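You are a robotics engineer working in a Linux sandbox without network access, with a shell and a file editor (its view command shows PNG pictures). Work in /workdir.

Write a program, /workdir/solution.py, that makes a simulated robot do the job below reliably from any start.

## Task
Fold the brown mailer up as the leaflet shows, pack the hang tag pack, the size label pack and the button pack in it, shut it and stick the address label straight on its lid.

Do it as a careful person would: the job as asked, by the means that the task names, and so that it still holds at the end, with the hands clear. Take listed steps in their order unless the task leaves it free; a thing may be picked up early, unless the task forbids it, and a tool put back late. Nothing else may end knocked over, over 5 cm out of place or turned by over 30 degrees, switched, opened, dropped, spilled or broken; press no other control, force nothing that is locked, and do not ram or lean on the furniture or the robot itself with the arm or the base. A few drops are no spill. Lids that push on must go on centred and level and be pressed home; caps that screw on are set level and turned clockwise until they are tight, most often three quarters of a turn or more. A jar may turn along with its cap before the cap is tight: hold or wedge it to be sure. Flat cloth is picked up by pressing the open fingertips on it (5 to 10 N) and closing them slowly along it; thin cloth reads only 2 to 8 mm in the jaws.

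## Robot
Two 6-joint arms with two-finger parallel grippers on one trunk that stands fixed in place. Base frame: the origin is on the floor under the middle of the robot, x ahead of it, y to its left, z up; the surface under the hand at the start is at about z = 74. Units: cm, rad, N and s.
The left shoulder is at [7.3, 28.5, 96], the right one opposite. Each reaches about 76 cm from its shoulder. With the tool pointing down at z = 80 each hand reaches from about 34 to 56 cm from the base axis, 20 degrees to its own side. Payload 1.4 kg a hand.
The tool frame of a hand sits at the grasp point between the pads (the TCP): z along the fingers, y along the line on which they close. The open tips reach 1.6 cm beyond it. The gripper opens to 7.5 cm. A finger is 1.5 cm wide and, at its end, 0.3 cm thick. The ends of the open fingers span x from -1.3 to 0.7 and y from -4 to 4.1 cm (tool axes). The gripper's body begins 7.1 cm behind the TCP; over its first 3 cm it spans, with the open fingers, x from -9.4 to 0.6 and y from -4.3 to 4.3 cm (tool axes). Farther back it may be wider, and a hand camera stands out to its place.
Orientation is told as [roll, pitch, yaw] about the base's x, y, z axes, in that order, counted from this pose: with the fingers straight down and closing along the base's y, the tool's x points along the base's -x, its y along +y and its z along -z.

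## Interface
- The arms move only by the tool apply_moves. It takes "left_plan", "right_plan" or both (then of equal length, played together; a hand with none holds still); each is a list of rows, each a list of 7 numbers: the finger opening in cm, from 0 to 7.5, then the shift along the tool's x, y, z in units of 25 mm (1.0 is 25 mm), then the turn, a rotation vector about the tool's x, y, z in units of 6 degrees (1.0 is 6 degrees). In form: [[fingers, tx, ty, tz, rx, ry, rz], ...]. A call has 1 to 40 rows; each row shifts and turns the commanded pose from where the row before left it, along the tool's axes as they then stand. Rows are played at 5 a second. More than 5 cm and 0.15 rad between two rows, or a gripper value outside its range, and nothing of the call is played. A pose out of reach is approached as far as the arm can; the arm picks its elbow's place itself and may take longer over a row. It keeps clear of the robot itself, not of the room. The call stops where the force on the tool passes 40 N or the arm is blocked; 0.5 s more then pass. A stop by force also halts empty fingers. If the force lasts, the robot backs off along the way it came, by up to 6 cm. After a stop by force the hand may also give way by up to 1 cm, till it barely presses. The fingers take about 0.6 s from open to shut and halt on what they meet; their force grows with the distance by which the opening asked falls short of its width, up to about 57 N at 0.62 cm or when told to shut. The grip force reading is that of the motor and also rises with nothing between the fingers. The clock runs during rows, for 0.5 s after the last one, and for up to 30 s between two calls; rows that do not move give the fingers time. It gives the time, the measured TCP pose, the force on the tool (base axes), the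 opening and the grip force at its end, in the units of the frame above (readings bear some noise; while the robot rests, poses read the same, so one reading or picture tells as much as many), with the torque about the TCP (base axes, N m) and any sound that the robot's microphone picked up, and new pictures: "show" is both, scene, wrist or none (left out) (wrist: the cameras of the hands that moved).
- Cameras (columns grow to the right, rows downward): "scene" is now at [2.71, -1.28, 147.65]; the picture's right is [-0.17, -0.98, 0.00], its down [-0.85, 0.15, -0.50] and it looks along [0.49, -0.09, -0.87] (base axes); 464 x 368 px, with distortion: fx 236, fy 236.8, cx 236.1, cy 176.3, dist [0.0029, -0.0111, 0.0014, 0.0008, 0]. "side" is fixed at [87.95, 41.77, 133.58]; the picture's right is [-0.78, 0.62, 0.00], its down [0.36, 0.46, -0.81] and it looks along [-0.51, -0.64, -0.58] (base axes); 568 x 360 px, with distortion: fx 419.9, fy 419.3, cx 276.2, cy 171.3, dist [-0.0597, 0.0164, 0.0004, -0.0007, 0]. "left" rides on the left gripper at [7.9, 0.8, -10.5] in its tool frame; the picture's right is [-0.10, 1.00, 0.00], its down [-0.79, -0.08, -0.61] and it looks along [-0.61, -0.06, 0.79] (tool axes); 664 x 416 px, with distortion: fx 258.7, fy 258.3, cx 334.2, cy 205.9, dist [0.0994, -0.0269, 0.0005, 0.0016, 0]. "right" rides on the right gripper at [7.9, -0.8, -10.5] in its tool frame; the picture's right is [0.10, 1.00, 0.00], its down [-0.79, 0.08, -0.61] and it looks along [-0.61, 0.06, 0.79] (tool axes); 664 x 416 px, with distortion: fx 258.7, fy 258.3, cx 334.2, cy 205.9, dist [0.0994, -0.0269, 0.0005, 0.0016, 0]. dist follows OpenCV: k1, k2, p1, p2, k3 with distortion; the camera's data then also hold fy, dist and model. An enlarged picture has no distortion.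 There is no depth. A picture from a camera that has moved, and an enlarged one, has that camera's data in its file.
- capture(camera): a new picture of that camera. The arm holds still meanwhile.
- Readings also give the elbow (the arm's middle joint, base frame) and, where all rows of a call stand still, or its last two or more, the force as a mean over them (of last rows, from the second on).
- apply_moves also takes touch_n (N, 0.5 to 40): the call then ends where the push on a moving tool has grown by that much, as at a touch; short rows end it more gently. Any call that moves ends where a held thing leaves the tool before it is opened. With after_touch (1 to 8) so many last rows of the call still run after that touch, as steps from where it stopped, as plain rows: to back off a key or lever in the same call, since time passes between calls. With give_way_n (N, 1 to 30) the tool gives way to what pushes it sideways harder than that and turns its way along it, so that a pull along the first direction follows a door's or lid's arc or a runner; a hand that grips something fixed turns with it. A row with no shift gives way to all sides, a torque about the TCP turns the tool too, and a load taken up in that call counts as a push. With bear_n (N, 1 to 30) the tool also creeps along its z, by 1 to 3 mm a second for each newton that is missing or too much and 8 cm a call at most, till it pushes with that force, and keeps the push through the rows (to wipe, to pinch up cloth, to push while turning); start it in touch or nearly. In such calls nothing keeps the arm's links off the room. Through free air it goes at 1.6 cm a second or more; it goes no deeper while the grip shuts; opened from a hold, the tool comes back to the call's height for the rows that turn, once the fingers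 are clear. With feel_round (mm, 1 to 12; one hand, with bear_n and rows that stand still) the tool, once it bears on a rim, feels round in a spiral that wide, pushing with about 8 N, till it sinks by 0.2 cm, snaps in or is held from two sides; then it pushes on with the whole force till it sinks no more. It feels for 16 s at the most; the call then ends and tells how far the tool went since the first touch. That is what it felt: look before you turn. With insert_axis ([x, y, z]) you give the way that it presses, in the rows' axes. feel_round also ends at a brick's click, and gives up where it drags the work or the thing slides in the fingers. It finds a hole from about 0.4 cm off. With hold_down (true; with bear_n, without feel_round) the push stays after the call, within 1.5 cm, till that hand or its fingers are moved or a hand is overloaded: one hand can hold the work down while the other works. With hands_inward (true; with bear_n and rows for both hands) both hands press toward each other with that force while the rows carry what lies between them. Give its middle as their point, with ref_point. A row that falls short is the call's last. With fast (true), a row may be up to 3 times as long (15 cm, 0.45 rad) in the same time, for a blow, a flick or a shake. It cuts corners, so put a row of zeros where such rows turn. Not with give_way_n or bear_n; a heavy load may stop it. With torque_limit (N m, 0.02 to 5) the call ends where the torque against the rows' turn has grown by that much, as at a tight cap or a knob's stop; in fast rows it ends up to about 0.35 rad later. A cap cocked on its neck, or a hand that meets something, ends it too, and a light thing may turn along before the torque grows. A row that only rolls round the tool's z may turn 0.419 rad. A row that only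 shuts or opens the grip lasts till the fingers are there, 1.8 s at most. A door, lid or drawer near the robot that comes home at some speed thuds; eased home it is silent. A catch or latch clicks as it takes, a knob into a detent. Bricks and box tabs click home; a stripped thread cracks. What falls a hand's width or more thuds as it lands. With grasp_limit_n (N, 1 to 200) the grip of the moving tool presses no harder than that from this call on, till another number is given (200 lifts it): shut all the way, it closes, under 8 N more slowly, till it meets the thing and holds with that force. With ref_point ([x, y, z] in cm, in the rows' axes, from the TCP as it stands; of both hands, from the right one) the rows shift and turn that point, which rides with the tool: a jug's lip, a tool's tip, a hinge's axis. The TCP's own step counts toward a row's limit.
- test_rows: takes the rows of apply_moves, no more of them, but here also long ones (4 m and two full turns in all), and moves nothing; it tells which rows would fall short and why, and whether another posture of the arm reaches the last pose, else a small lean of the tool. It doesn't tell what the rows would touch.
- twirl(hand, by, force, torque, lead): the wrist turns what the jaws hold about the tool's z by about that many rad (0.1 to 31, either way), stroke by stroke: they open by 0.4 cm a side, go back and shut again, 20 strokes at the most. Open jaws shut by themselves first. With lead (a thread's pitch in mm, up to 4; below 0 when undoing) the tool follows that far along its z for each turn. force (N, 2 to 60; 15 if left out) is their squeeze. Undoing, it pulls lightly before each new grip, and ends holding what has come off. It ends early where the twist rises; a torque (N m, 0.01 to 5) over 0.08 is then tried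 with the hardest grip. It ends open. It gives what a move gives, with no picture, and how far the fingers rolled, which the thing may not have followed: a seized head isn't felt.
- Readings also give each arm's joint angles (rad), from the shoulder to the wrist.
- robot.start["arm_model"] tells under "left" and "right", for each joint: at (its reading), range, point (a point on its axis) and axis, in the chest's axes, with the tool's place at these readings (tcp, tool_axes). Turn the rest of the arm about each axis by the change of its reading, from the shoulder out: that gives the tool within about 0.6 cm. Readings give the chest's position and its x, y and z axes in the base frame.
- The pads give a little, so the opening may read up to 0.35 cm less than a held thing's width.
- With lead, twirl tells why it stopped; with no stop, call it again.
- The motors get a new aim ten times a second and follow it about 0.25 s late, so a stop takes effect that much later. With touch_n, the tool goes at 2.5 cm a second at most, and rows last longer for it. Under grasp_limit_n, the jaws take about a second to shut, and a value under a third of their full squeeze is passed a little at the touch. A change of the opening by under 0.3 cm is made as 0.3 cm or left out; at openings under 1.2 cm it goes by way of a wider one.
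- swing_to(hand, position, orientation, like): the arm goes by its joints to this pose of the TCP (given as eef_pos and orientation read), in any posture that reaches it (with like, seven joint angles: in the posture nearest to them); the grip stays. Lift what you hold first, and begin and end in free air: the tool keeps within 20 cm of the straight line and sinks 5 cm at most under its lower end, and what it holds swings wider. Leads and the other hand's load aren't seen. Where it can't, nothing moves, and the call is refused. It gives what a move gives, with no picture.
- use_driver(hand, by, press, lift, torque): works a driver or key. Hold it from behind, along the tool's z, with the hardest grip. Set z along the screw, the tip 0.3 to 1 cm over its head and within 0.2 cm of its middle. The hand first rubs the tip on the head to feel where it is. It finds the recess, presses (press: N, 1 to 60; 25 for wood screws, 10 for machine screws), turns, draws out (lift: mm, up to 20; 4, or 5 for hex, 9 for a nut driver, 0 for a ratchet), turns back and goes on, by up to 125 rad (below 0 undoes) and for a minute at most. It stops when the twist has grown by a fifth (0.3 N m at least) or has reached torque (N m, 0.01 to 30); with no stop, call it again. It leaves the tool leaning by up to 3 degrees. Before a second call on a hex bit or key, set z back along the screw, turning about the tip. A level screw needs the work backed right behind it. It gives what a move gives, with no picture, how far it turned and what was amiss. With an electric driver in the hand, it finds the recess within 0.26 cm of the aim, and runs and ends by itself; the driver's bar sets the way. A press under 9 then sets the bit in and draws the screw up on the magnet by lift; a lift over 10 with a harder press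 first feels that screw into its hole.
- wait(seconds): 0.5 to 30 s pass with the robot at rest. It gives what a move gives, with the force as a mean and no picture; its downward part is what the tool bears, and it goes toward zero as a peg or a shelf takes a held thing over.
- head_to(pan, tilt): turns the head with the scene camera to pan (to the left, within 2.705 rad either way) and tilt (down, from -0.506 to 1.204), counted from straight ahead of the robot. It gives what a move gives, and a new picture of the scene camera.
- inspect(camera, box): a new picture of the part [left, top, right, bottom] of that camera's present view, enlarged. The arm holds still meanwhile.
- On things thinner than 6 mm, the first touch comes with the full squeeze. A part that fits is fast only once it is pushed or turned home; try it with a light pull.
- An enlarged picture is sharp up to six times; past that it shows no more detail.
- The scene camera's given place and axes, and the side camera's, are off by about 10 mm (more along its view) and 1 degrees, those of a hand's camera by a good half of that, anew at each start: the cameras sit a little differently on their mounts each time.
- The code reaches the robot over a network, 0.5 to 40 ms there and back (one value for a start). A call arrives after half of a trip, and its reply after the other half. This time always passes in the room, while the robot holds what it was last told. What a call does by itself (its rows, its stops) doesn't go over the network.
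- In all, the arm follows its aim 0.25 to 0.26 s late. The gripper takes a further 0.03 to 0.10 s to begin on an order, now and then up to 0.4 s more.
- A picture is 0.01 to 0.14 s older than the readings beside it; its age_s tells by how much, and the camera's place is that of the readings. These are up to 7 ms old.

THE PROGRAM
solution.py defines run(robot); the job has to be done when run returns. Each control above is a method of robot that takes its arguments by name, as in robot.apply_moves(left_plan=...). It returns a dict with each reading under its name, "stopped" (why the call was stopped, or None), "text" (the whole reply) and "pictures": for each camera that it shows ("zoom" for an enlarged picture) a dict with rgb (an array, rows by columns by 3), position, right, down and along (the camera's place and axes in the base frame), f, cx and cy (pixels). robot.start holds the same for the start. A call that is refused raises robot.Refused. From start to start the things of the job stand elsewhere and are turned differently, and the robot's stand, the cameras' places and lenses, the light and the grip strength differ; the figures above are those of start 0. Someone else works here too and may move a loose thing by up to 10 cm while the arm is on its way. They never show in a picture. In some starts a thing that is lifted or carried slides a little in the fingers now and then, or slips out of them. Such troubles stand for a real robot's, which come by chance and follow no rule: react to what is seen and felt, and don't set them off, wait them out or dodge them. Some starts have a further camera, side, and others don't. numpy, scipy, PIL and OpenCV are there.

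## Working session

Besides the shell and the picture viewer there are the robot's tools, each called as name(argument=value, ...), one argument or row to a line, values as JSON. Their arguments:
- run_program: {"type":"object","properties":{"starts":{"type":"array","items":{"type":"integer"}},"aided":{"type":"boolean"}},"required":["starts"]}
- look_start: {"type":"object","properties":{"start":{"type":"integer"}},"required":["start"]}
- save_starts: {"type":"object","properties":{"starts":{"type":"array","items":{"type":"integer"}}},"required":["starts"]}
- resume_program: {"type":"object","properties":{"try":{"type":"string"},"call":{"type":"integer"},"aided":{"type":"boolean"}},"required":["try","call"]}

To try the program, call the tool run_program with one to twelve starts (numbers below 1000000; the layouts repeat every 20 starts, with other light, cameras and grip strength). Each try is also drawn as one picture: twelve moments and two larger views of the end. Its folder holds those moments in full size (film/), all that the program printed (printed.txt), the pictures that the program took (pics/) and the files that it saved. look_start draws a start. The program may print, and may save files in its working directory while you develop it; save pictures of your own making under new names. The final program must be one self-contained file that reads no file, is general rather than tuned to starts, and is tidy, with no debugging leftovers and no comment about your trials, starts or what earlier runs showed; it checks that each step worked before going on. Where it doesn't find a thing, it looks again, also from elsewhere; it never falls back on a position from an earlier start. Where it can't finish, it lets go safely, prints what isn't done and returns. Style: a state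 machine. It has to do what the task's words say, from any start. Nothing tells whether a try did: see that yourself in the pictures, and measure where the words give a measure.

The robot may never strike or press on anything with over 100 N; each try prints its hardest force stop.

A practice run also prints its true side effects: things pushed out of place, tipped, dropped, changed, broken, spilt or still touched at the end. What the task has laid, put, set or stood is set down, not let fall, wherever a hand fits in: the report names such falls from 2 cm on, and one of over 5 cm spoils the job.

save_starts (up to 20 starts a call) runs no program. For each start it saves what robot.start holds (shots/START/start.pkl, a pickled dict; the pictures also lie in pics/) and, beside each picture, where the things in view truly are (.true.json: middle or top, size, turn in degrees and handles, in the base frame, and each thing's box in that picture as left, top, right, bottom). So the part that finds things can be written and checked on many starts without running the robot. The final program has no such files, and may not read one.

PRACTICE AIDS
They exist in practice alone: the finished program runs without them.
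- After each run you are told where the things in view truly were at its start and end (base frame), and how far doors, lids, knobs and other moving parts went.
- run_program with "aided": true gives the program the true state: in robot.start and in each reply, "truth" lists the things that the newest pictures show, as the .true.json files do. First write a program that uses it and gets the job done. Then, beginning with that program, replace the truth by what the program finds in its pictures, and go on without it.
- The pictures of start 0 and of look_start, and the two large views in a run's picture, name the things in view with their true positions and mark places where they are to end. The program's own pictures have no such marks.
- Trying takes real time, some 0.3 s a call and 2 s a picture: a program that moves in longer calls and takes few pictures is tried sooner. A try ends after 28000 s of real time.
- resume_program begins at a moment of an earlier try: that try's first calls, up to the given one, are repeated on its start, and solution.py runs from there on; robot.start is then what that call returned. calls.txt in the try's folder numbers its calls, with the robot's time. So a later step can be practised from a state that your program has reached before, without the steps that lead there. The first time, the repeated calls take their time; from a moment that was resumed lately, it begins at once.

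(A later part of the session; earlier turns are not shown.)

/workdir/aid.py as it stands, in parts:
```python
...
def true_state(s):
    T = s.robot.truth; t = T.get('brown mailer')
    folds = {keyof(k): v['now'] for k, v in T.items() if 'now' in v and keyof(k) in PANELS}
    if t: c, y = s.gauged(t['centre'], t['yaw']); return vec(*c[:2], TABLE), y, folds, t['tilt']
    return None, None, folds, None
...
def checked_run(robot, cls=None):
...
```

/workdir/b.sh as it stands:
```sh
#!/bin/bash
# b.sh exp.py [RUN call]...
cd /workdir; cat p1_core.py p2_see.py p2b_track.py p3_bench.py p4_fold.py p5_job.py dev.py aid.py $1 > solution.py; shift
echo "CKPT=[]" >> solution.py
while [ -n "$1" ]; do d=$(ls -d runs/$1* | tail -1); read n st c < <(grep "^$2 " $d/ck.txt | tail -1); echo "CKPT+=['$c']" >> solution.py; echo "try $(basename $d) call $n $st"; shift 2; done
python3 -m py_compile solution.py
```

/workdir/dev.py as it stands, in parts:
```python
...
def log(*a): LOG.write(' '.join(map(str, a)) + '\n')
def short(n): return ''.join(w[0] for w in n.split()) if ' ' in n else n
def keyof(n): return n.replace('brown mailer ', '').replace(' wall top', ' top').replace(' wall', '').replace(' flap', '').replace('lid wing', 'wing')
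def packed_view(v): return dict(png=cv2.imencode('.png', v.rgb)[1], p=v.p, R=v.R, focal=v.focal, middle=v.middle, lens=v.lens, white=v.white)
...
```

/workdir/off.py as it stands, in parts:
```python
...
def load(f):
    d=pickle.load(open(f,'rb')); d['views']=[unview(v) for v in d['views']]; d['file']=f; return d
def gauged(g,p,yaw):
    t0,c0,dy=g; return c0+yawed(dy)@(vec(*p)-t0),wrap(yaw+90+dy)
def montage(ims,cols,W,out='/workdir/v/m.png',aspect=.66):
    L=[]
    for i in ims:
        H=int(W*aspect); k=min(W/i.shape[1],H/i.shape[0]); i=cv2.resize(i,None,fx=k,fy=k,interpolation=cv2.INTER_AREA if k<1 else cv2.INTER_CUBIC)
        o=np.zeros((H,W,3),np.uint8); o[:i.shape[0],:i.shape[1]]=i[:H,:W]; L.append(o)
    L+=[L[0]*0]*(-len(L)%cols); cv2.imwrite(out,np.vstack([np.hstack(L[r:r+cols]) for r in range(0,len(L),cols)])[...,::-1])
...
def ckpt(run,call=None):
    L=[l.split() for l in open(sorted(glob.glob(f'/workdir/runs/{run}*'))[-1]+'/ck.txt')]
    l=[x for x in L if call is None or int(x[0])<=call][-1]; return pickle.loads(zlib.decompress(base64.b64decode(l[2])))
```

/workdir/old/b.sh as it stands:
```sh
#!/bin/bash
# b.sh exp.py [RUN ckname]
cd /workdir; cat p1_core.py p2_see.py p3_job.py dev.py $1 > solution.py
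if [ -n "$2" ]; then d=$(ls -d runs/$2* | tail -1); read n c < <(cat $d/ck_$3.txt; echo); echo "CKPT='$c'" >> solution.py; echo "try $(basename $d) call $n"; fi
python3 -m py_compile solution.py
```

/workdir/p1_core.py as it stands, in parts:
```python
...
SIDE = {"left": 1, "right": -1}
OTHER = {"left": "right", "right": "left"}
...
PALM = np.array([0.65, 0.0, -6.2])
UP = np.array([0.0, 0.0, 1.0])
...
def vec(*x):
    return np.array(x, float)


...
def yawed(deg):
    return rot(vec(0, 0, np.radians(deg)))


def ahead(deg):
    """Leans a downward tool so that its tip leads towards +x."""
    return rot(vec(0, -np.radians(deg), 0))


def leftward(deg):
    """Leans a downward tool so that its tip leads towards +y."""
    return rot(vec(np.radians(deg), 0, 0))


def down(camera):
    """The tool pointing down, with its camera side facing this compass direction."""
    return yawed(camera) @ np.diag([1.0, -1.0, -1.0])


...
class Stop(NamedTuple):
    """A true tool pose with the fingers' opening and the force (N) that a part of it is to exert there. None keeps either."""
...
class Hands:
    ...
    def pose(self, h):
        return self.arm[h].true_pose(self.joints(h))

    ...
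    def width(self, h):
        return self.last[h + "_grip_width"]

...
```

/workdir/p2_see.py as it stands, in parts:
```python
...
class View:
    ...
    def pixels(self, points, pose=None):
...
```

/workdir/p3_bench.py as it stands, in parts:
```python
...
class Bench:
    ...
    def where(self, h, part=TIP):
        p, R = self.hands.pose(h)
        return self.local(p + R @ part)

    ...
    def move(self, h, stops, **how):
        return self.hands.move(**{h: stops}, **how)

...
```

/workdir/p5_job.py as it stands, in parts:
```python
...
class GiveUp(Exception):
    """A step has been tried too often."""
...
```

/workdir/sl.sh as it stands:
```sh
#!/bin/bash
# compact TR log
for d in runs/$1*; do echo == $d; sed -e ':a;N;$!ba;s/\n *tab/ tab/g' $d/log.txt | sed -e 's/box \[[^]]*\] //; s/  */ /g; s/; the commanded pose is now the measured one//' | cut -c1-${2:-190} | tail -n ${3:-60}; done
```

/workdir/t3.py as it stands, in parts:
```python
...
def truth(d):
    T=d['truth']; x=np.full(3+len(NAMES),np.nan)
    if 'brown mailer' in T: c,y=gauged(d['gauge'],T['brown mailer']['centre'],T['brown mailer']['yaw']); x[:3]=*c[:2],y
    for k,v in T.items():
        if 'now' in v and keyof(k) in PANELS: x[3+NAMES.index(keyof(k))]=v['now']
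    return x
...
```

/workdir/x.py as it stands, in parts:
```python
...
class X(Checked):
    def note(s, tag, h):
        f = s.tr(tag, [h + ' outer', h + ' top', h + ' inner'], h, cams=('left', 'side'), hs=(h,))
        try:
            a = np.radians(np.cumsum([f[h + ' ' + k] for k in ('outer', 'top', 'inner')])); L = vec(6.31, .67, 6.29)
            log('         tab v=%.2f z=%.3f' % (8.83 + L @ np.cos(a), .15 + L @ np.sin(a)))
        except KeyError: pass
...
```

```bash
cd /workdir && ./sl.sh 114 200 70; ./sl.sh 115 200 70; sed -n 1,60p p2_see.py
```

```text
== runs/114_start102
 TR 557 p12,1.3 ro=90.4 rt=53.2 ri=121.6 -5 0 | r g=1.25 gf=3 tip=[ 2.69 -8.02 2.17] f=[ 1. 0. -10.] read=[-0. -1. 13.]
 TR 560 p12,0 ro=90.4 rt=57.7 ri=121.8 -5 0 | r g=0.82 gf=33 tip=[ 2.69 -8.17 2.16] f=[ 2. 0. -10.] read=[ 2. 0. 13.]
 TR 563 p23,0 ro=90.4 rt=58.8 ri=120.8 -5 0 | r g=0.82 gf=33 tip=[ 2.4 -8.31 1.93] f=[ 4. 1. -19.] read=[ 1. -1. 26.]
 TR 566 p23,1.3 ro=89.9 rt=65.5 ri=109.7 -5 0 | r g=1.32 gf=1 tip=[ 2.53 -8.04 1.99] f=[ 2. 0. -18.] read=[-3. -3. 24.]
 TR 569 p28,1.3 ro=89.6 rt=69.6 ri=105.8 -5 0 | r g=1.32 gf=2 tip=[ 2.21 -8.31 1.49] f=[ 2. 1. -20.] read=[-2. -2. 27.]
 TR 572 p32,1.3 ro=89.5 rt=71.2 ri=104.3 -5 0 | r g=1.32 gf=2 tip=[ 2.18 -8.3 1.44] f=[ 4. 1. -25.] read=[-1. -5. 34.]
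 TR 575 p34,1.3 ro=89.6 rt=71.3 ri=104.2 -5 0 | r g=1.32 gf=2 tip=[ 2.28 -8.3 1.54] f=[ 4. 1. -27.] read=[-3. -6. 36.]
 TR 578 p12,1.3 ro=89.6 rt=70.5 ri=105.0 -5 0 | r g=1.29 gf=0 tip=[ 2.97 -8. 2.46] f=[ 3. 1. -13.] read=[-1. -2. 17.]
 TR 581 p12,0 ro=89.9 rt=69.4 ri=109.3 -5 0 | r g=0.99 gf=23 tip=[ 2.99 -8.1 2.51] f=[ 2. 0. -10.] read=[ 1. -2. 16.]
 TR 584 p23,0 ro=89.9 rt=69.4 ri=109.4 -5 0 | r g=0.96 gf=22 tip=[ 2.69 -8.26 2.25] f=[ 3. 1. -18.] read=[-0. -2. 26.]
 TR 587 p23,1.3 ro=89.8 rt=69.8 ri=109.0 -5 0 | r g=1.29 gf=1 tip=[ 2.72 -8.12 2.26] f=[ 2. 0. -17.] read=[ 0. -2. 24.]
 TR 590 p28,1.3 ro=89.8 rt=69.9 ri=108.9 -5 0 | r g=1.29 gf=1 tip=[ 2.5 -8.3 1.89] f=[ 1. 0. -20.] read=[-0. -2. 27.]
 TR 593 p32,1.3 ro=89.8 rt=70.1 ri=108.6 -5 0 | r g=1.29 gf=1 tip=[ 2.49 -8.29 1.87] f=[ 3. 1. -24.] read=[-0. -3. 32.]
 TR 596 p35,1.3 ro=89.7 rt=70.3 ri=108.4 -5 0 | r g=1.25 gf=0 tip=[ 2.51 -8.29 1.91] f=[ 4. 1. -27.] read=[ 1. -3. 34.]
 TR 599 p37,1.3 ro=89.7 rt=70.3 ri=108.3 -5 0 | r g=1.25 gf=0 tip=[ 2.56 -8.28 2.05] f=[ 4. 1. -29.] read=[-1. -2. 36.]
 TR 602 p12,1.3 ro=89.8 rt=69.8 ri=108.8 -5 0 | r g=1.25 gf=0 tip=[ 3.31 -7.98 3.03] f=[ 2. 1. -12.] read=[-0. -1. 14.]
 TR 605 p12,0 ro=89.8 rt=69.5 ri=109.0 -5 0 | r g=1.06 gf=26 tip=[ 3.33 -8.05 3.09] f=[ 2. 1. -9.] read=[ 3. -1. 12.]
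 TR 608 p23,0 ro=89.8 rt=69.6 ri=109.0 -5 0 | r g=0.99 gf=24 tip=[ 3.08 -8.19 2.83] f=[ 3. 1. -17.] read=[ 1. -2. 25.]
 TR 611 p23,1.3 ro=89.7 rt=70.0 ri=108.6 -5 0 | r g=1.29 gf=0 tip=[ 3.06 -8.11 2.8 ] f=[ 2. 0. -17.] read=[-0. -1. 23.]
 TR 614 p28,1.3 ro=89.8 rt=70.0 ri=108.5 -5 0 | r g=1.29 gf=0 tip=[ 2.94 -8.2 2.63] f=[ 2. 0. -20.] read=[ 1. -2. 26.]
 TR 617 p32,1.3 ro=89.7 rt=70.2 ri=108.3 -5 0 | r g=1.29 gf=0 tip=[ 2.8 -8.25 2.38] f=[ 1. 0. -22.] read=[ 1. -2. 30.]
 TR 620 p36,1.3 ro=89.7 rt=70.3 ri=108.2 -5 0 | r g=1.29 gf=0 tip=[ 2.8 -8.22 2.39] f=[ 3. 1. -26.] read=[ 0. -2. 33.]
 STOP 622 stopped in row 3 (right hand): the force on the tool passed its limit at 40 N (the readings are from after the stop)
PRINT While locking the side walls: stopped in row 3 (right hand): the force on the tool passed its limit at 40 N (the readings are from after the stop)
- 622 recover
 LOOK 634 t=850 [38. -3.9] -14 | pred base=0 front=79 back=86 lid=-1 | front=82 back=86 lfe=84 lbe=100 lo=42 li=32 rfe=106 rbe=86 ro=53 rt=26 ri=84 rw=2 | share 0.69 WRONG lfe=93/84 li=66/32 rbe=107/8
 packs htp [ 35. -35.] 0 slp [ 54. -30.] 108 bp [ 25. -34.] 119
- 646 roll_wall right
 TR 662 p22,1.3 ro=? rt=? ri=? 25 26 | r g=1.19 gf=0 tip=[ 1.37 -9.63 0.57] f=[ 3. 0. -17.] read=[-3. -2. 20.]
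 TR 667 p12,1.3 ro=? rt=? ri=? 25 26 | r g=1.19 gf=0 tip=[ 1.45 -9.62 0.68] f=[ 2. 0. -10.] read=[-1. -1. 10.]
 TR 672 p12,0 ro=? rt=? ri=? 25 26 | r g=0.00 gf=26 tip=[ 1.5 -9.07 0.66] f=[ 0. -1. -8.] read=[-2. -0. 10.]
 TR 677 p23,0 ro=? rt=? ri=? 25 26 | r g=0.00 gf=26 tip=[ 1.38 -9.06 0.55] f=[ 3. 0. -18.] read=[-4. -2. 21.]
 TR 682 p23,1.3 ro=? rt=? ri=? 25 26 | r g=1.25 gf=0 tip=[ 1.38 -9.68 0.6 ] f=[ 4. 1. -20.] read=[-5. -4. 22.]
 TR 687 p28,1.3 ro=? rt=? ri=? 25 26 | r g=1.25 gf=0 tip=[ 1.29 -9.76 0.56] f=[ 3. 0. -22.] read=[-5. -2. 23.]
 TR 692 p32,1.3 ro=? rt=? ri=? 25 26 | r g=1.25 gf=0 tip=[ 1.17 -9.85 0.41] f=[ 2. -0. -24.] read=[-4. -3. 26.]
 TR 697 p36,1.3 ro=? rt=? ri=? 25 26 | r g=1.25 gf=0 tip=[ 1.04 -9.97 0.2 ] f=[ 2. -0. -26.] read=[-5. -4. 30.]
 STOP 699 stopped in row 3 (right hand): the force on the tool passed its limit at 43 N (the readings are from after the stop)
PRINT While locking the side walls: stopped in row 3 (right hand): the force on the tool passed its limit at 43 N (the readings are from after the stop)
- 699 recover
 LOOK 711 t=904 [38. -3.9] -14 | pred base=0 front=84 back=84 lid=2 | front=82 back=82 lid=-6 lfe=83 lbe=128 lo=42 li=32 rfe=106 rbe=86 ro=53 rt=26 ri=84 rw=2 | share 0.24 0.24 WRONG lbe=103/128 lfe=9
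PRINT While looking again: the mailer is not clearly seen
 LOOK 715 t=922 [38. -3.9] -14 | pred base=0 front=84 back=84 lid=2 | front=82 back=82 lid=-5 lfe=83 lbe=128 lo=42 li=32 rfe=106 rbe=86 ro=53 rt=26 ri=84 rw=2 | share 0.21 0.21 WRONG lbe=103/128 lfe=9
PRINT While looking again: the mailer is not clearly seen
 LOOK 719 t=940 [38. -3.9] -14 | pred base=0 front=84 back=84 lid=2 | front=82 back=82 lid=-5 lfe=83 lbe=128 lo=42 li=32 rfe=106 rbe=86 ro=53 rt=26 ri=84 rw=2 | share 0.24 0.24 WRONG lbe=103/128 lfe=9
PRINT While looking again: the mailer is not clearly seen
 LOOK 723 t=957 [38. -3.9] -14 | pred base=0 front=84 back=84 lid=2 | front=82 back=82 lid=-5 lfe=83 lbe=128 lo=42 li=32 rfe=106 rbe=86 ro=53 rt=26 ri=84 rw=2 | share 0.29 0.29 WRONG lbe=103/128 lfe=9
PRINT While looking again: the mailer is not clearly seen
 LOOK 727 t=973 [38. -3.9] -14 | pred base=0 front=84 back=84 lid=2 | front=81 back=82 lid=-5 lfe=83 lbe=129 lo=42 li=32 rfe=106 rbe=86 ro=53 rt=26 ri=84 rw=2 | share 0.29 0.29 WRONG lbe=103/129 lfe=9
PRINT While looking again: the mailer is not clearly seen
 LOOK 731 t=992 [38. -3.9] -14 | pred base=0 front=84 back=84 lid=2 | front=81 back=82 lid=-5 lfe=83 lbe=129 lo=42 li=32 rfe=106 rbe=86 ro=53 rt=26 ri=84 rw=2 | share 0.24 0.24 WRONG lbe=103/129 lfe=9
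PRINT While looking again: the mailer is not clearly seen
 LOOK 735 t=1009 [38. -3.9] -14 | pred base=0 front=84 back=84 lid=2 | front=81 back=82 lid=-5 lfe=83 lbe=129 lo=42 li=32 rfe=106 rbe=86 ro=53 rt=26 ri=84 rw=2 | share 0.19 0.19 WRONG lbe=103/129 lfe=
PRINT While looking again: the mailer is not clearly seen
 LOOK 739 t=1028 [38. -3.9] -14 | pred base=0 front=84 back=84 lid=2 | front=81 back=82 lid=-5 lfe=83 lbe=129 lo=42 li=32 rfe=106 rbe=86 ro=53 rt=26 ri=84 rw=2 | share 0.23 0.23 WRONG lbe=103/129 lfe=
PRINT While looking again: the mailer is not clearly seen
 LOOK 743 t=1047 [38. -3.9] -14 | pred base=0 front=84 back=84 lid=2 | front=81 back=82 lid=-5 lfe=83 lbe=129 lo=42 li=32 rfe=106 rbe=86 ro=53 rt=26 ri=84 rw=2 | share 0.16 0.16 WRONG lbe=103/129 lfe=
PRINT While looking again: the mailer is not clearly seen
 LOOK 747 t=1065 [38. -3.9] -14 | pred base=0 front=84 back=84 lid=2 | front=81 back=82 lid=-5 lfe=83 lbe=129 lo=42 li=32 rfe=106 rbe=86 ro=53 rt=26 ri=84 rw=2 | share 0.17 0.17 WRONG lbe=103/129 lfe=
PRINT While looking again: the mailer is not clearly seen
 LOOK 751 t=1082 [38. -3.9] -14 | pred base=0 front=84 back=84 lid=2 | front=81 back=82 lid=-5 lfe=83 lbe=129 lo=42 li=32 rfe=106 rbe=86 ro=53 rt=26 ri=84 rw=2 | share 0.22 0.22 WRONG lbe=103/129 lfe=
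PRINT While looking again: the mailer is not clearly seen
 LOOK 755 t=1099 [38. -3.9] -14 | pred base=0 front=84 back=84 lid=2 | front=81 back=82 lid=-5 lfe=83 lbe=129 lo=42 li=32 rfe=106 rbe=86 ro=53 rt=26 ri=84 rw=2 | share 0.19 0.19 WRONG lbe=103/129 lfe=
PRINT While looking again: the mailer is not clearly seen
 LOOK 759 t=1116 [38. -3.9] -14 | pred base=0 front=84 back=84 lid=2 | front=81 back=82 lid=-5 lfe=83 lbe=129 lo=42 li=32 rfe=106 rbe=86 ro=53 rt=26 ri=84 rw=2 | share 0.27 0.27 WRONG lbe=103/129 lfe=
PRINT While looking again: the mailer is not clearly seen
 LOOK 763 t=1133 [38. -3.9] -14 | pred base=0 front=84 back=84 lid=2 | front=81 back=82 lid=-5 lfe=83 lbe=129 lo=42 li=32 rfe=106 rbe=86 ro=53 rt=26 ri=84 rw=2 | share 0.26 0.26 WRONG lbe=103/129 lfe=
PRINT While looking again: the mailer is not clearly seen
PRINT Gave up recovering. Not done: locking the side walls; packing the packs; folding the lid's wings; shutting the lid; sticking the label on; pressing the label down
label in box frame [-8.78 26.27 7.5 ] 24.0 0
END SIDE_WALLS 771 1153.3
== runs/115_start102
RESUME 506 763.9 763.9
- 506 hold_back_up
 LOOK 527 t=793 [39.2 -4.1] -4 | pred back=86 | front=79 back=85 lfe=84 lbe=91 lo=42 li=32 rfe=85 rbe=85 ro=41 ri=34 | share 0.76
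- 527 roll_wall right
 STOP 533 stopped in row 4 (right hand): the held thing left the tool
 TR 536 p24,1.3,200,r0 ro=90.3 rt=53.8 ri=120.6 -5 0 | r g=1.32 gf=2 tip=[ 2.2 -8.55 1.55] f=[ 2. -2. -18.] read=[-3. -1. 26.] tab v=7.67 z=0.590
 STOP 537 stopped in row 2 (right hand): the held thing left the tool
 TR 539 p12,1.3,200,r0 ro=90.2 rt=55.8 ri=119.0 -4 0 | r g=1.29 gf=1 tip=[ 2.74 -8.16 2.11] f=[ 2. -1. -11.] read=[-0. -1. 15.] tab v=7.70 z=0.569
 TR 541 p12,0.95,200,r0 ro=90.4 rt=60.5 ri=119.1 -4 0 | r g=0.92 gf=6 tip=[ 2.77 -8.4 2.05] f=[ 1. -1. -10.] read=[-2. -2. 14.] tab v=8.20 z=0.496
 TR 543 p22,0.95,200,r0 ro=90.3 rt=62.2 ri=117.5 -4 0 | r g=0.89 gf=5 tip=[ 2.62 -8.64 1.8 ] f=[ 2. -1. -17.] read=[-2. 1. 24.] tab v=8.20 z=0.479
 TR 545 p29,0.95,200,r0 ro=90.1 rt=65.4 ri=114.4 -4 0 | r g=0.92 gf=6 tip=[ 2.17 -8.84 1.28] f=[ 3. -2. -23.] read=[-1. 0. 28.] tab v=8.20 z=0.448
 TR 547 p12,1.3,200,r0 ro=89.6 rt=70.2 ri=105.6 -4 0 | r g=1.32 gf=0 tip=[ 2.87 -8.33 2.01] f=[ 2. -1. -11.] read=[-1. -0. 17.] tab v=7.74 z=0.421
 TR 549 p12,0.85,200,r0 ro=90.0 rt=69.5 ri=110.6 -4 0 | r g=0.89 gf=19 tip=[ 2.87 -8.47 2.03] f=[ 1. -1. -11.] read=[-2. -1. 14.] tab v=8.21 z=0.405
 TR 551 p22,0.85,200,r0 ro=90.0 rt=69.5 ri=110.5 -4 0 | r g=0.89 gf=19 tip=[ 2.59 -8.65 1.78] f=[ 2. -1. -18.] read=[-1. 0. 22.] tab v=8.20 z=0.405
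 TR 553 p29,0.85,200,r0 ro=89.9 rt=69.7 ri=110.3 -4 0 | r g=0.89 gf=19 tip=[ 2.29 -8.89 1.27] f=[ 2. -2. -22.] read=[-1. 1. 28.] tab v=8.20 z=0.404
 TR 555 p29,1.3,200,r0 ro=89.7 rt=70.2 ri=108.5 -4 0 | r g=1.25 gf=0 tip=[ 2.29 -8.74 1.26] f=[ 4. -2. -24.] read=[-2. 3. 33.] tab v=8.06 z=0.403
 TR 557 p12,1.3,200,r0 ro=89.8 rt=69.8 ri=108.7 -4 0 | r g=1.25 gf=0 tip=[ 2.9 -8.29 2.03] f=[ 3. -1. -13.] read=[-2. 1. 18.] tab v=8.04 z=0.406
 TR 559 p12,1.3,200,r3 ro=89.8 rt=69.6 ri=108.9 -4 0 | r g=1.29 gf=0 tip=[ 2.71 -8.41 1.92] f=[ 2. -2. -10.] read=[-0. -1. 13.] tab v=8.04 z=0.408
 TR 561 p12,1.3,200,r5 ro=90.4 rt=68.7 ri=109.9 -4 0 | r g=1.32 gf=2 tip=[ 2.67 -8.45 1.88] f=[ 1. -2. -8.] read=[ 1. -2. 11.] tab v=8.05 z=0.410
 TR 563 p12,1.3,200,r7 ro=90.4 rt=68.6 ri=109.9 -4 0 | r g=1.39 gf=6 tip=[ 2.68 -8.48 1.89] f=[ 1. -2. -8.] read=[-0. -2. 11.] tab v=8.04 z=0.411
 TR 565 p22,1.3,200,r7 ro=90.4 rt=68.7 ri=109.9 -4 0 | r g=1.39 gf=6 tip=[ 2.46 -8.55 1.66] f=[ 3. -3. -16.] read=[-2. -2. 24.] tab v=8.05 z=0.410
 TR 567 p29,1.3,200,r7 ro=90.4 rt=68.7 ri=109.9 -4 0 | r g=1.39 gf=6 tip=[ 2.07 -8.79 1.14] f=[ 3. -3. -21.] read=[ 1. -2. 29.] tab v=8.05 z=0.410
 TR 569 p29,1.3,200,r9 ro=90.5 rt=68.7 ri=110.0 -4 0 | r g=1.45 gf=14 tip=[ 2.13 -8.83 1.21] f=[ 4. -3. -22.] read=[-1. -4. 32.] tab v=8.06 z=0.408
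 STOP 570 stopped in row 3 (right hand): the held thing left the tool
 TR 572 p29,1.3,200,r4 ro=90.4 rt=78.3 ri=100.9 -4 0 | r g=1.22 gf=2 tip=[ 2.45 -8.54 1.27] f=[ 1. -2. -21.] read=[ 3. -1. 30.] tab v=8.09 z=0.301
PRINT Gave up no click. Not done: locking the side walls; packing the packs; folding the lid's wings; shutting the lid; sticking the label on; pressing the label down
label in box frame [ 4.68 32.53 7.5 ] -14.0 0
END SIDE_WALLS 572 834.2

# ---------------------------------------------------------------- the mailer's shape

def both_sides(half):
    return half + [(u, -v) for u, v in half[::-1]]


def panel_table():
    """name: (parent, point on the crease, crease axis, outline), all on the flat blank."""
    notch = [(-11.85 + 1.05 * s, 1.05 * c) for c, s in map(cos_sin, (90, 60, 30, 0))]
    corner = [(26.0 + 2.45 * s, 4.8 + 2.45 * c) for c, s in map(cos_sin, (0, 22, 45, 68, 90))]
    panels = {
        "base": (None, (0, 0), (0, 1), both_sides([(-5.67, 8.83), (5.67, 8.83)])),
        "front": ("base", (-5.67, 0), (0, 1), both_sides(notch + [(-11.85, 8.5), (-5.67, 8.5)])),
        "back": ("base", (5.67, 0), (0, -1), both_sides([(5.67, 8.5), (11.97, 8.5)])),
        "lid": ("back", (11.97, 0), (0, -1), both_sides([(11.97, 7.66), (22.9, 7.66)])),
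        "tuck": ("lid", (22.95, 0), (0, -1), both_sides([(22.95, 7.25)] + corner)),
    }
    ear = [(5.98, 8.5), (5.98, 13.4), (6.3, 13.65), (10.15, 13.65), (11.5, 11.3), (11.75, 8.5)]
    inner = [(5.35, 15.81), (5.1, 21.8), (4.05, 21.8), (3.9, 22.1), (2.1, 22.1), (1.9, 21.8)]
    wing = [(12.15, 7.66), (12.4, 8.6), (12.8, 9.6), (13.5, 10.6), (15.0, 12.0), (16.7, 13.0), (20.3, 13.0), (22.25, 7.66)]
    for side, s in SIDE.items():
        for name, parent, crease, outline in (
                ("front ear", "front", 8.5, [(-u, v) for u, v in ear]),
                ("back ear", "back", 8.5, ear),
                ("outer", "base", 8.83, [(-5.8, 8.83), (-5.8, 15.1), (5.8, 15.1), (5.8, 8.83)]),
                ("top", side + " outer", 15.14, [(-5.4, 15.14), (-5.4, 15.81), (5.4, 15.81), (5.4, 15.14)]),
                ("inner", side + " top", 15.81, inner + [(-u, v) for u, v in inner[::-1]]),
                ("wing", "lid", 7.66, wing)):
            panels[f"{side} {name}"] = (parent, (0, s * crease), (s, 0), [(u, s * v) for u, v in outline])
    return panels


PANELS = panel_table()
CARD, WALL_TOP, LID_TOP = 0.3, 6.65, 6.4
GRID, GRID_ORIGIN = 20, vec(22, 30)      # cells per cm, and the base's middle, in maps of the flat blank


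def panel_frames(folds):
    """Each panel's turn and shift from the flat blank to where the creases' angles put it."""
    frames = {"base": (np.eye(3), np.zeros(3))}
    for name, (parent, point, axis, _) in PANELS.items():
        if parent:
            (R, t), pivot = frames[parent], vec(*point, CARD / 2)
            turn = rot(vec(*axis, 0) * np.radians(folds[name]))
            frames[name] = R @ turn, t + R @ (pivot - turn @ pivot)
    return frames


def outline_map():
    """Signed distance from the flat blank's outline, negative inside."""
    inside = np.zeros((60 * GRID, 60 * GRID), np.uint8)
    for *_, outline in PANELS.values():
        cv2.fillPoly(inside, [np.round((np.array(outline) + GRID_ORIGIN) * GRID).astype(np.int32)], 1)
    inside = cv2.morphologyEx(inside, cv2.MORPH_CLOSE, np.ones((7, 7)))
    signed = cv2.distanceTransform(1 - inside, cv2.DIST_L2, 5) - cv2.distanceTransform(inside, cv2.DIST_L2, 5)
    return cv2.GaussianBlur(signed / GRID, (0, 0), 1)


def filled(outline, spacing):
```

```bash
cd /workdir && cat off.py | head -60; ls runs | tail -32; grep -h "LOOK" runs/104_start113/log.txt | tail -22 | cut -c1-260
```

```text
import pickle,glob,sys,time,json
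for f in ('p1_core','p2_see','p2b_track','p3_bench','p4_fold','p5_job'): exec(compile(open(f'/workdir/{f}.py').read(),f+'.py','exec'))
np.set_printoptions(precision=2,suppress=True,linewidth=200)
def start(n): return pickle.load(open(f'/workdir/shots/{n}/start.pkl','rb'))
def unview(d):
    v=View(dict(rgb=cv2.imdecode(d['png'],1),position=d['p'],right=d['R'][:,0],down=d['R'][:,1],along=d['R'][:,2],f=d['focal'][0],fy=d['focal'][1],cx=d['middle'][0],cy=d['middle'][1],dist=d['lens']),d['white']); return v
def load(f):
    d=pickle.load(open(f,'rb')); d['views']=[unview(v) for v in d['views']]; d['file']=f; return d
def gauged(g,p,yaw):
    t0,c0,dy=g; return c0+yawed(dy)@(vec(*p)-t0),wrap(yaw+90+dy)
def montage(ims,cols,W,out='/workdir/v/m.png',aspect=.66):
    L=[]
    for i in ims:
        H=int(W*aspect); k=min(W/i.shape[1],H/i.shape[0]); i=cv2.resize(i,None,fx=k,fy=k,interpolation=cv2.INTER_AREA if k<1 else cv2.INTER_CUBIC)
        o=np.zeros((H,W,3),np.uint8); o[:i.shape[0],:i.shape[1]]=i[:H,:W]; L.append(o)
    L+=[L[0]*0]*(-len(L)%cols); cv2.imwrite(out,np.vstack([np.hstack(L[r:r+cols]) for r in range(0,len(L),cols)])[...,::-1])
import zlib,base64
def ckpt(run,call=None):
    L=[l.split() for l in open(sorted(glob.glob(f'/workdir/runs/{run}*'))[-1]+'/ck.txt')]
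    l=[x for x in L if call is None or int(x[0])<=call][-1]; return pickle.loads(zlib.decompress(base64.b64decode(l[2])))
097_start14
097_start2
097_start5
097_start9
098_start14
099_start14
100_start14
101_start14
102_start12
103_start12
104_start100
104_start102
104_start107
104_start109
104_start111
104_start113
104_start114
104_start117
105_start100
106_start102
107_start102
108_start102
109_start102
110_start102
111_start102
112_start102
113_start100
113_start109
113_start114
113_start117
114_start102
115_start102
  LOOK 416 t=593 [34.8 -3.5] 1  | pred front=10 | front=5 lbe=82 li=36 rbe=86 rt=2 ri=37 | share 0.96
  LOOK 429 t=612 [35.1 -3.5] 0  | pred front=14 | front=8 lbe=82 li=36 rbe=86 rt=2 ri=37 | share 0.96
  LOOK 442 t=631 [35.5 -3.5] 1  | pred front=22 | front=23 lbe=82 li=36 rbe=86 ri=37 | share 0.96
  LOOK 455 t=653 [35.5 -3.5] 1  | pred front=77 | front=65 lbe=82 li=36 rbe=86 ri=37 | share 0.94
  LOOK 473 t=680 [35.7 -3.6] 2  | pred front=84 | front=80 tuck=2 lfe=-7 lbe=82 li=36 rfe=-7 rbe=86 ri=37 | share 0.94
  LOOK 493 t=717 [35.7 -3.7] 2  | pred rfe=86 | front=79 tuck=2 lfe=-7 lbe=82 li=36 rfe=84 rbe=86 ri=37 | share 0.95
  LOOK 512 t=751 [35.8 -3.6] 2  | pred lfe=86 | front=79 tuck=2 lfe=83 lbe=82 li=36 rfe=84 rbe=86 ri=37 | share 0.97
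  LOOK 532 t=781 [35.7 -3.7] 2  | pred ro=42 ri=39 | front=79 back=-2 lfe=83 lbe=82 li=36 rfe=84 rbe=85 ro=42 ri=32 | share 0.96
  LOOK 552 t=812 [35.7 -3.6] 2  | pred lo=42 li=37 | front=78 back=-2 lid=2 lfe=83 lbe=82 lo=43 li=35 rfe=84 rbe=85 ro=42 ri=32 | share 0.94
  LOOK 604 t=892 [40.2 -5. ] -1  | pred back=86 ro=90 rt=85 ri=95 | front=89 back=89 lfe=83 lbe=85 lo=42 li=35 rfe=90 rbe=90 ro=90 rt=85 ri=95 | share 0.94
  LOOK 636 t=938 [40.4 -5.1] -2  | pred back=89 lo=90 lt=85 li=95 | front=89 back=89 lfe=90 lbe=90 lo=90 lt=87 li=98 rfe=90 rbe=90 ro=90 rt=83 ri=96 | share 0.95
  LOOK 667 t=977 [40.3 -5.1] -2  | pred  | front=89 back=89 lfe=90 lbe=90 lo=90 lt=87 li=98 rfe=90 rbe=90 ro=90 rt=83 ri=96 | share 0.94
  LOOK 695 t=1010 [40.3 -5.2] -2  | pred base=0 lid=1 tuck=-2 lw=1 | front=89 back=89 lfe=90 lbe=90 lo=90 lt=87 li=98 rfe=90 rbe=90 ro=90 rt=83 ri=96 | share 0.93
  LOOK 728 t=1051 [40.3 -5.2] -2  | pred  | front=89 back=88 lid=2 lfe=90 lbe=90 lo=90 lt=87 li=98 rfe=90 rbe=90 ro=90 rt=83 ri=96 | share 0.94
  LOOK 755 t=1089 [40.3 -5.2] -2  | pred  | front=89 back=89 lid=2 lfe=90 lbe=90 lo=90 lt=87 li=98 rfe=90 rbe=90 ro=90 rt=83 ri=96 | share 0.94
  LOOK 775 t=1120 [41.2 -5.3] -2  | pred lid=2 lw=62 rw=62 | front=89 back=88 lid=4 lfe=90 lbe=90 lo=90 lt=87 li=98 lw=61 rfe=90 rbe=90 ro=90 rt=83 ri=96 rw=61 | share 0.92
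  LOOK 793 t=1144 [42.1 -4.5] -1  | pred lid=4 lw=90 rw=90 | front=89 back=90 lfe=90 lbe=90 lo=90 lt=87 li=98 lw=91 rfe=90 rbe=90 ro=90 rt=83 ri=96 rw=90 | share 0.91
  LOOK 811 t=1173 [42.2 -4.5] -1  | pred lid=0 tuck=33 | front=89 back=91 lid=-2 tuck=36 lfe=90 lbe=90 lo=90 lt=87 li=98 lw=91 rfe=90 rbe=90 ro=90 rt=83 ri=96 rw=90 | share 0.92
  LOOK 832 t=1208 [42.1 -4.9] -1  | pred lid=91 tuck=88 | front=89 back=93 lid=47 tuck=46 lfe=90 lbe=90 lo=90 lt=86 li=98 lw=91 rfe=90 rbe=90 ro=90 rt=83 ri=97 rw=90 | share 0.96 WRONG tuck=54/46
  LOOK 852 t=1242 [42.2 -5. ] -1  | pred lid=91 tuck=88 | front=89 back=93 lid=50 tuck=46 lfe=90 lbe=90 lo=90 lt=87 li=98 lw=91 rfe=90 rbe=90 ro=90 rt=82 ri=97 rw=90 | share 0.96 WRONG rw=82/90
  LOOK 872 t=1275 [42.2 -5.1] -1  | pred lid=91 tuck=88 | front=89 back=93 lid=51 tuck=46 lfe=90 lbe=90 lo=90 lt=87 li=98 lw=91 rfe=90 rbe=90 ro=90 rt=82 ri=97 rw=90 | share 0.96 WRONG rw=80/90
  LOOK 892 t=1309 [42.2 -5.1] -1  | pred lid=91 tuck=88 | front=89 back=92 lid=52 tuck=45 lfe=90 lbe=90 lo=90 lt=87 li=98 lw=91 rfe=90 rbe=90 ro=90 rt=82 ri=97 rw=90 | share 0.96 WRONG rw=80/90
```

```bash
cd /workdir && ls runs/115_start102 runs/115_start102/pics | head -70; ls runs/115_start102/pics | wc -l
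```

```text
runs/115_start102:
calls.txt
ck.txt
d0527_look.pkl
film
film.png
log.txt
pics
printed.txt
solution.py

runs/115_start102/pics:
561_right.json
561_right.png
580_scene.json
580_scene.png
581_zoom.json
581_zoom.png
582_right.json
582_right.png
591_right.json
591_right.png
594_right.json
594_right.png
596_right.json
596_right.png
598_right.json
598_right.png
600_right.json
600_right.png
602_right.json
602_right.png
604_right.json
604_right.png
606_right.json
606_right.png
608_right.json
608_right.png
610_right.json
610_right.png
612_right.json
612_right.png
614_right.json
614_right.png
616_right.json
616_right.png
618_right.json
618_right.png
620_right.json
620_right.png
622_right.json
622_right.png
624_right.json
624_right.png
628_right.json
628_right.png
44
```

```bash
cd /workdir && cat > t12.py <<'E'
from off import *
def keyof(n): return n.replace('brown mailer ', '').replace(' wall top', ' top').replace(' wall', '').replace(' flap', '').replace('lid wing', 'wing')
seen=set()
for f in sorted(glob.glob('runs/104_start11[37]/d*_look.pkl')+glob.glob('runs/097*/d*_look.pkl')):
    d=pickle.load(open(f,'rb')); T=d['truth']; F={keyof(k):v['now'] for k,v in T.items() if 'now' in v}
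    for h in SIDE:
        try: a=[F[h+' '+k] for k in ('outer','top','inner')]
        except KeyError: continue
        if a[0]<80: continue
        A=np.radians(np.cumsum(a)); L=vec(6.31,.67,6.29); key=(f[:17],h,tuple(np.round(a)))
        if key in seen: continue
        seen.add(key); print(f,h,a,'v=%.2f z=%.3f'%(8.83+L@np.cos(A),.15+L@np.sin(A)))
d=pickle.load(open(sorted(glob.glob('runs/104_start113/d*_look.pkl'))[-1],'rb'))
for k,v in d['truth'].items():
    if 'right' in k or k=='brown mailer': print(k,v)
E
python3 t12.py
```

```text
runs/097_start9/d0996_look.pkl right [89.6, 83.2, 96.1] v=8.09 z=0.255
runs/097_start9/d1078_look.pkl right [89.6, 81.5, 97.8] v=8.09 z=0.275
runs/097_start9/d1156_look.pkl left [89.6, 81.2, 98.0] v=8.08 z=0.278
runs/097_start9/d1156_look.pkl right [89.6, 79.9, 99.4] v=8.09 z=0.293
runs/097_start9/d1330_look.pkl right [89.6, 79.8, 99.5] v=8.09 z=0.294
runs/097_start9/d1446_look.pkl right [89.7, 79.4, 99.8] v=8.08 z=0.298
runs/104_start113/d0604_look.pkl right [89.6, 84.7, 94.6] v=8.09 z=0.238
runs/104_start113/d0636_look.pkl right [89.6, 83.4, 95.9] v=8.09 z=0.253
runs/104_start113/d0832_look.pkl right [89.6, 82.7, 96.6] v=8.09 z=0.261
runs/104_start113/d0852_look.pkl right [89.6, 82.5, 96.8] v=8.09 z=0.263
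runs/104_start117/d0718_look.pkl right [89.6, 83.2, 96.1] v=8.09 z=0.255
runs/104_start117/d0750_look.pkl right [89.6, 81.8, 97.5] v=8.09 z=0.271
runs/104_start117/d0915_look.pkl right [89.6, 81.3, 98.0] v=8.09 z=0.277
runs/104_start117/d0936_look.pkl left [89.6, 85.0, 94.3] v=8.09 z=0.234
brown mailer {'name': 'brown mailer', 'centre': [42.6, -4.7, 74.1], 'size': [17.6, 11.3, 0.3], 'yaw': -90.0, 'tilt': 0, 'foot_top_z': [74.0, 74.3]}
brown mailer right lid wing {'name': 'brown mailer right lid wing', 'centre': [42.3, -12.4, 81.7], 'handles': [[40.0, -12.4, 80.5]], 'moves': 'turns', 'axis': [0.82, 0.0, -0.58], 'pivot': [43.8, -12.4, 83.5], 'now': 90.1, 'shut_open': [90.0, 0.0]}
brown mailer right wall top {'name': 'brown mailer right wall top', 'centre': [42.6, -13.2, 80.5], 'moves': 'turns', 'axis': [-1.0, 0.0, 0.0], 'pivot': [42.6, -13.6, 80.4], 'now': 82.2, 'shut_open': [90.0, 0.0]}
brown mailer right front ear {'name': 'brown mailer right front ear', 'centre': [39.5, -13.2, 77.1], 'handles': [[41.4, -13.2, 76.7]], 'moves': 'turns', 'axis': [0.01, 0.0, 1.0], 'pivot': [37.0, -13.2, 77.4], 'now': 89.5, 'shut_open': [90.0, 0.0]}
brown mailer right outer wall {'name': 'brown mailer right outer wall', 'centre': [42.6, -13.6, 77.3], 'moves': 'turns', 'axis': [-1.0, 0.0, 0.0], 'pivot': [42.6, -13.5, 74.1], 'now': 89.6, 'shut_open': [90.0, 0.0]}
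brown mailer right inner wall {'name': 'brown mailer right inner wall', 'centre': [42.6, -12.9, 77.4], 'handles': [[42.6, -12.8, 75.1]], 'moves': 'turns', 'axis': [-1.0, 0.0, 0.0], 'pivot': [42.6, -12.9, 80.5], 'now': 97.0, 'shut_open': [90.0, 0.0]}
```

```bash
cd /workdir && cat > t13.py <<'E'
from off import *
import json
# rectify close views of the slots from calibration pictures of a full run
run='runs/104_start113'; ck=ckpt('104_start113',60)
d=load(sorted(glob.glob(run+'/d*_look.pkl'))[0])
print(d['tag'],d['n'],len(d['views']))
ims=[]
fs=sorted(glob.glob(run+'/d*_look.pkl'))[2]; d=load(fs); T=d['truth']['brown mailer']; c,y=gauged(d['gauge'],T['centre'],T['yaw']); c=vec(*c[:2],74)
for v in d['views']:
    S=60
    U,V=np.meshgrid(np.arange(6,-6,-1/S),np.arange(10,6.5,-1/S))
    for sgn in (1,-1):
        P=c+np.stack([U,V*sgn,0*U+.3],-1).reshape(-1,3)@yawed(y).T
        px=v.pixels(P).reshape(*U.shape,2).astype(np.float32)
        im=cv2.remap(v.rgb,px[...,0],px[...,1],cv2.INTER_CUBIC)
        for vv in (8.0,8.5): cv2.line(im,(0,int((10-vv)*S)),(30,int((10-vv)*S)),(255,0,0),1)
        ims.append(im)
montage(ims,2,720,aspect=.3)
E
python3 t13.py
```

```text
look 163 3
```

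View /workdir/v/m.png

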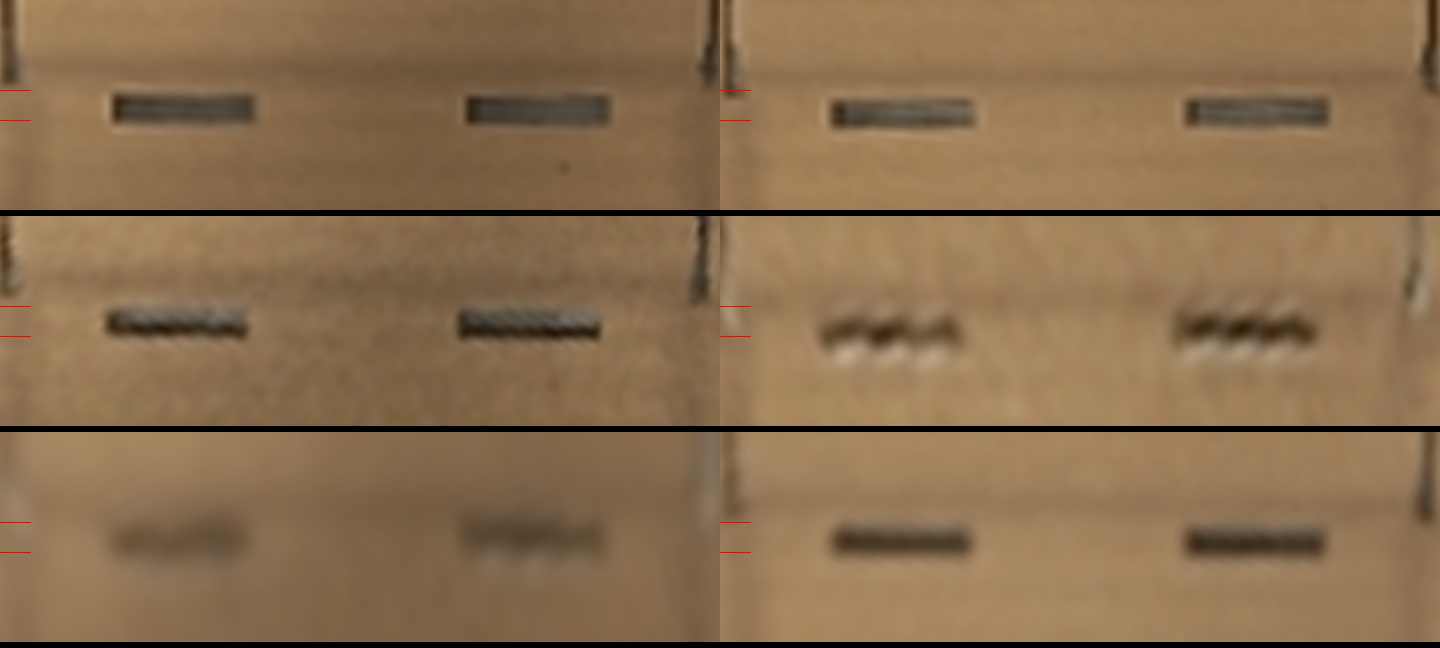

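```bash
cd /workdir
cat > x.py <<'E'
TESTROWS = 0
class X(Checked):
    def note(s, tag, h):
        s.robot.truth.clear(); keys = [h + ' outer', h + ' top', h + ' inner']
        for c in (h, OTHER[h], 'side'):
            try: s.robot.capture(camera=c)
            except s.robot.Refused: continue
            c_, y, f, tilt = true_state(s)
            if all(k in f for k in keys): break
        else: log('  ', tag, 'hidden', 'read %.0f' % np.linalg.norm(s.hands.last[h + '_contact_force'])); return 1
        a = np.radians(np.cumsum([f[k] for k in keys])); L = vec(6.31, .67, 6.29); z = .15 + L @ np.sin(a)
        log('  ', s.robot.n, tag, 'o %.1f t %.1f v %.2f z %.3f' % (f[keys[0]], f[keys[1]], 8.83 + L @ np.cos(a), z), 'F %.0f' % f.get('front', 0), 'g %.2f/%.0f' % (s.hands.width(h), s.hands.last[h + '_grasp_force']), 'tip', s.where(h).round(1), 'read %.0f' % np.linalg.norm(s.hands.last[h + '_contact_force']))
        return z
    def seat_tabs(self, h):
        hands, s = self.hands, SIDE[h]
        def press(force, roll=0, g=1.3, rows=3):
            if hands.clicks >= 2: return 0
            p, R = hands.pose(h); palm = p + R @ PALM
            R = yawed(self.yaw) @ leftward(s * roll) @ ahead(46) @ down(180)
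            self.move(h, [Stop(palm - R @ PALM, R, g, -force * UP, PALM)] * rows)
            return self.note(f'p{force:.0f},r{roll},{g}', h)
        hands.clicks = 0
        press(20); press(8)
        for x in ((8, 4), (8, 7), (20, 7), (29, 7), (29, 5.5), (29, 4), (29, 2.5), (29, 1), (32, 1), (32, 4), (32, 0), (34, 0)): press(*x)
        if hands.clicks < 2:
            press(3); press(3, 7)
            for x in ((20, 7), (32, 7), (32, 4), (32, 1), (32, -2), (34, 0)): press(*x)
        if hands.clicks < 2: raise GiveUp('no click')
        return True
    def do_packs(self): raise GiveUp('exp')
    def free_hands(s): pass
    def recover(s): raise GiveUp('trouble')
def run(robot): checked_run(robot, X)
E
./b.sh x.py 104_start102 506 104_start100 475
```

```text
try 104_start102 call 506 SIDE_WALLS
try 104_start100 call 475 SIDE_WALLS
```

resume_program(
  try="104_start102",
  call=506,
  aided=true,
)

```text
start 102: the program ran to its end; ended at 886 s after 99 calls; force stops 0; side effects: none; picture: runs/116_start102/film.png
truly, at the start (base frame, cm): brown mailer middle [25.5, -2.3, 74.1], turned -96.0 degrees; hang tag pack middle [39.0, -32.9, 74.8], turned 47.0 degrees; brown mailer inside top [25.9, -2.3, 74.3], turned -96.0 degrees; size label pack middle [52.4, -30.7, 74.8], turned -74.0 degrees; button pack middle [24.0, -33.9, 74.8], turned -62.0 degrees; address label middle [46.4, 27.2, 81.5], turned -109.0 degrees; brown mailer left outer wall middle [26.8, 9.6, 74.1], turned to -0.0 degrees (shut 90.0, open 0.0); brown mailer back wall middle [34.3, -3.2, 74.1], turned to -0.0 degrees (shut 90.0, open 0.0); brown mailer right inner wall middle [23.6, -21.1, 74.1], turned to 0.0 degrees (shut 90.0, open 0.0); brown mailer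 right back ear middle [33.0, -14.1, 74.1], turned to 0.0 degrees (shut 90.0, open 0.0); brown mailer left back ear middle [35.3, 7.7, 74.1], turned to 0.0 degrees (shut 90.0, open 0.0); brown mailer right wall top middle [23.9, -17.7, 74.1], turned to 0.0 degrees (shut 90.0, open 0.0); brown mailer left wall top middle [27.2, 13.1, 74.1], turned to 0.0 degrees (shut 90.0, open 0.0); brown mailer front wall middle [16.8, -1.4, 74.1], turned to 0.0 degrees (shut 90.0, open 0.0); brown mailer right outer wall middle [24.3, -14.2, 74.1], turned to -0.0 degrees (shut 90.0, open 0.0); brown mailer left front ear middle [18.1, 9.5, 74.1], turned to -0.0 degrees (shut 90.0, open 0.0)
truly, at the end (base frame, cm): brown mailer middle [38.8, -5.1, 74.1], turned -95.0 degrees; hang tag pack middle [33.9, -35.0, 74.8], turned -1.0 degrees; brown mailer inside top [39.2, -5.1, 74.3], turned -95.0 degrees; size label pack middle [52.4, -30.7, 74.8], turned -74.0 degrees; button pack middle [24.0, -33.9, 74.8], turned -62.0 degrees; address label middle [46.4, 27.2, 81.5], turned -109.0 degrees; brown mailer right lid wing middle [43.8, -15.6, 86.0], turned to 0.4 degrees (shut 90.0, open 0.0); brown mailer right wall top middle [38.1, -13.6, 80.5], turned to 81.6 degrees (shut 90.0, open 0.0); brown mailer left lid wing middle [45.6, 4.3, 86.0], turned to 0.2 degrees (shut 90.0, open 0.0); brown mailer left wall top middle [39.6, 3.4, 80.5], turned to 78.3 degrees (shut 90.0, open 0.0); brown mailer right front ear middle [34.9, -13.3, 77.2], turned to 89.5 degrees (shut 90.0, open 0.0); brown mailer left front ear middle [36.4, 3.6, 77.2], turned to 89.5 degrees (shut 90.0, open 0.0); brown mailer right outer wall middle [38.0, -13.9, 77.3], turned to 89.6 degrees (shut 90.0,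 open 0.0); brown mailer tuck flap middle [44.9, -5.7, 94.2], turned to -0.0 degrees (shut 90.0, open 0.0); brown mailer right inner wall middle [38.1, -13.2, 77.5], turned to 97.7 degrees (shut 90.0, open 0.0); brown mailer left outer wall middle [39.6, 3.7, 77.3], turned to 89.7 degrees (shut 90.0, open 0.0)
truly, parts that move: brown mailer left outer wall turns from 90 (shut) to 0 (open) degrees: -0 at the start, -0 to 90.4 on the way, 89.7 at the end; brown mailer back wall turns from 90 (shut) to 0 (open) degrees: -0 at the start, -0 to 88.8 on the way, 88.8 at the end; brown mailer right inner wall turns from 90 (shut) to 0 (open) degrees: 0 at the start, 0 to 123.8 on the way, 97.7 at the end; brown mailer right back ear turns from 90 (shut) to 0 (open) degrees: 0 at the start, 0 to 90 on the way, 89.5 at the end; brown mailer left back ear turns from 90 (shut) to 0 (open) degrees: 0 at the start, 0 to 92.9 on the way, 89.5 at the end; brown mailer right wall top turns from 90 (shut) to 0 (open) degrees: 0 at the start, 0 to 83.2 on the way, 81.6 at the end; brown mailer left wall top turns from 90 (shut) to 0 (open) degrees: 0 at the start, 0 to 80 on the way, 78.3 at the end; brown mailer front wall turns from 90 (shut) to 0 (open) degrees: 0 at the start, 0 to 88.8 on the way, 88.8 at the end
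```

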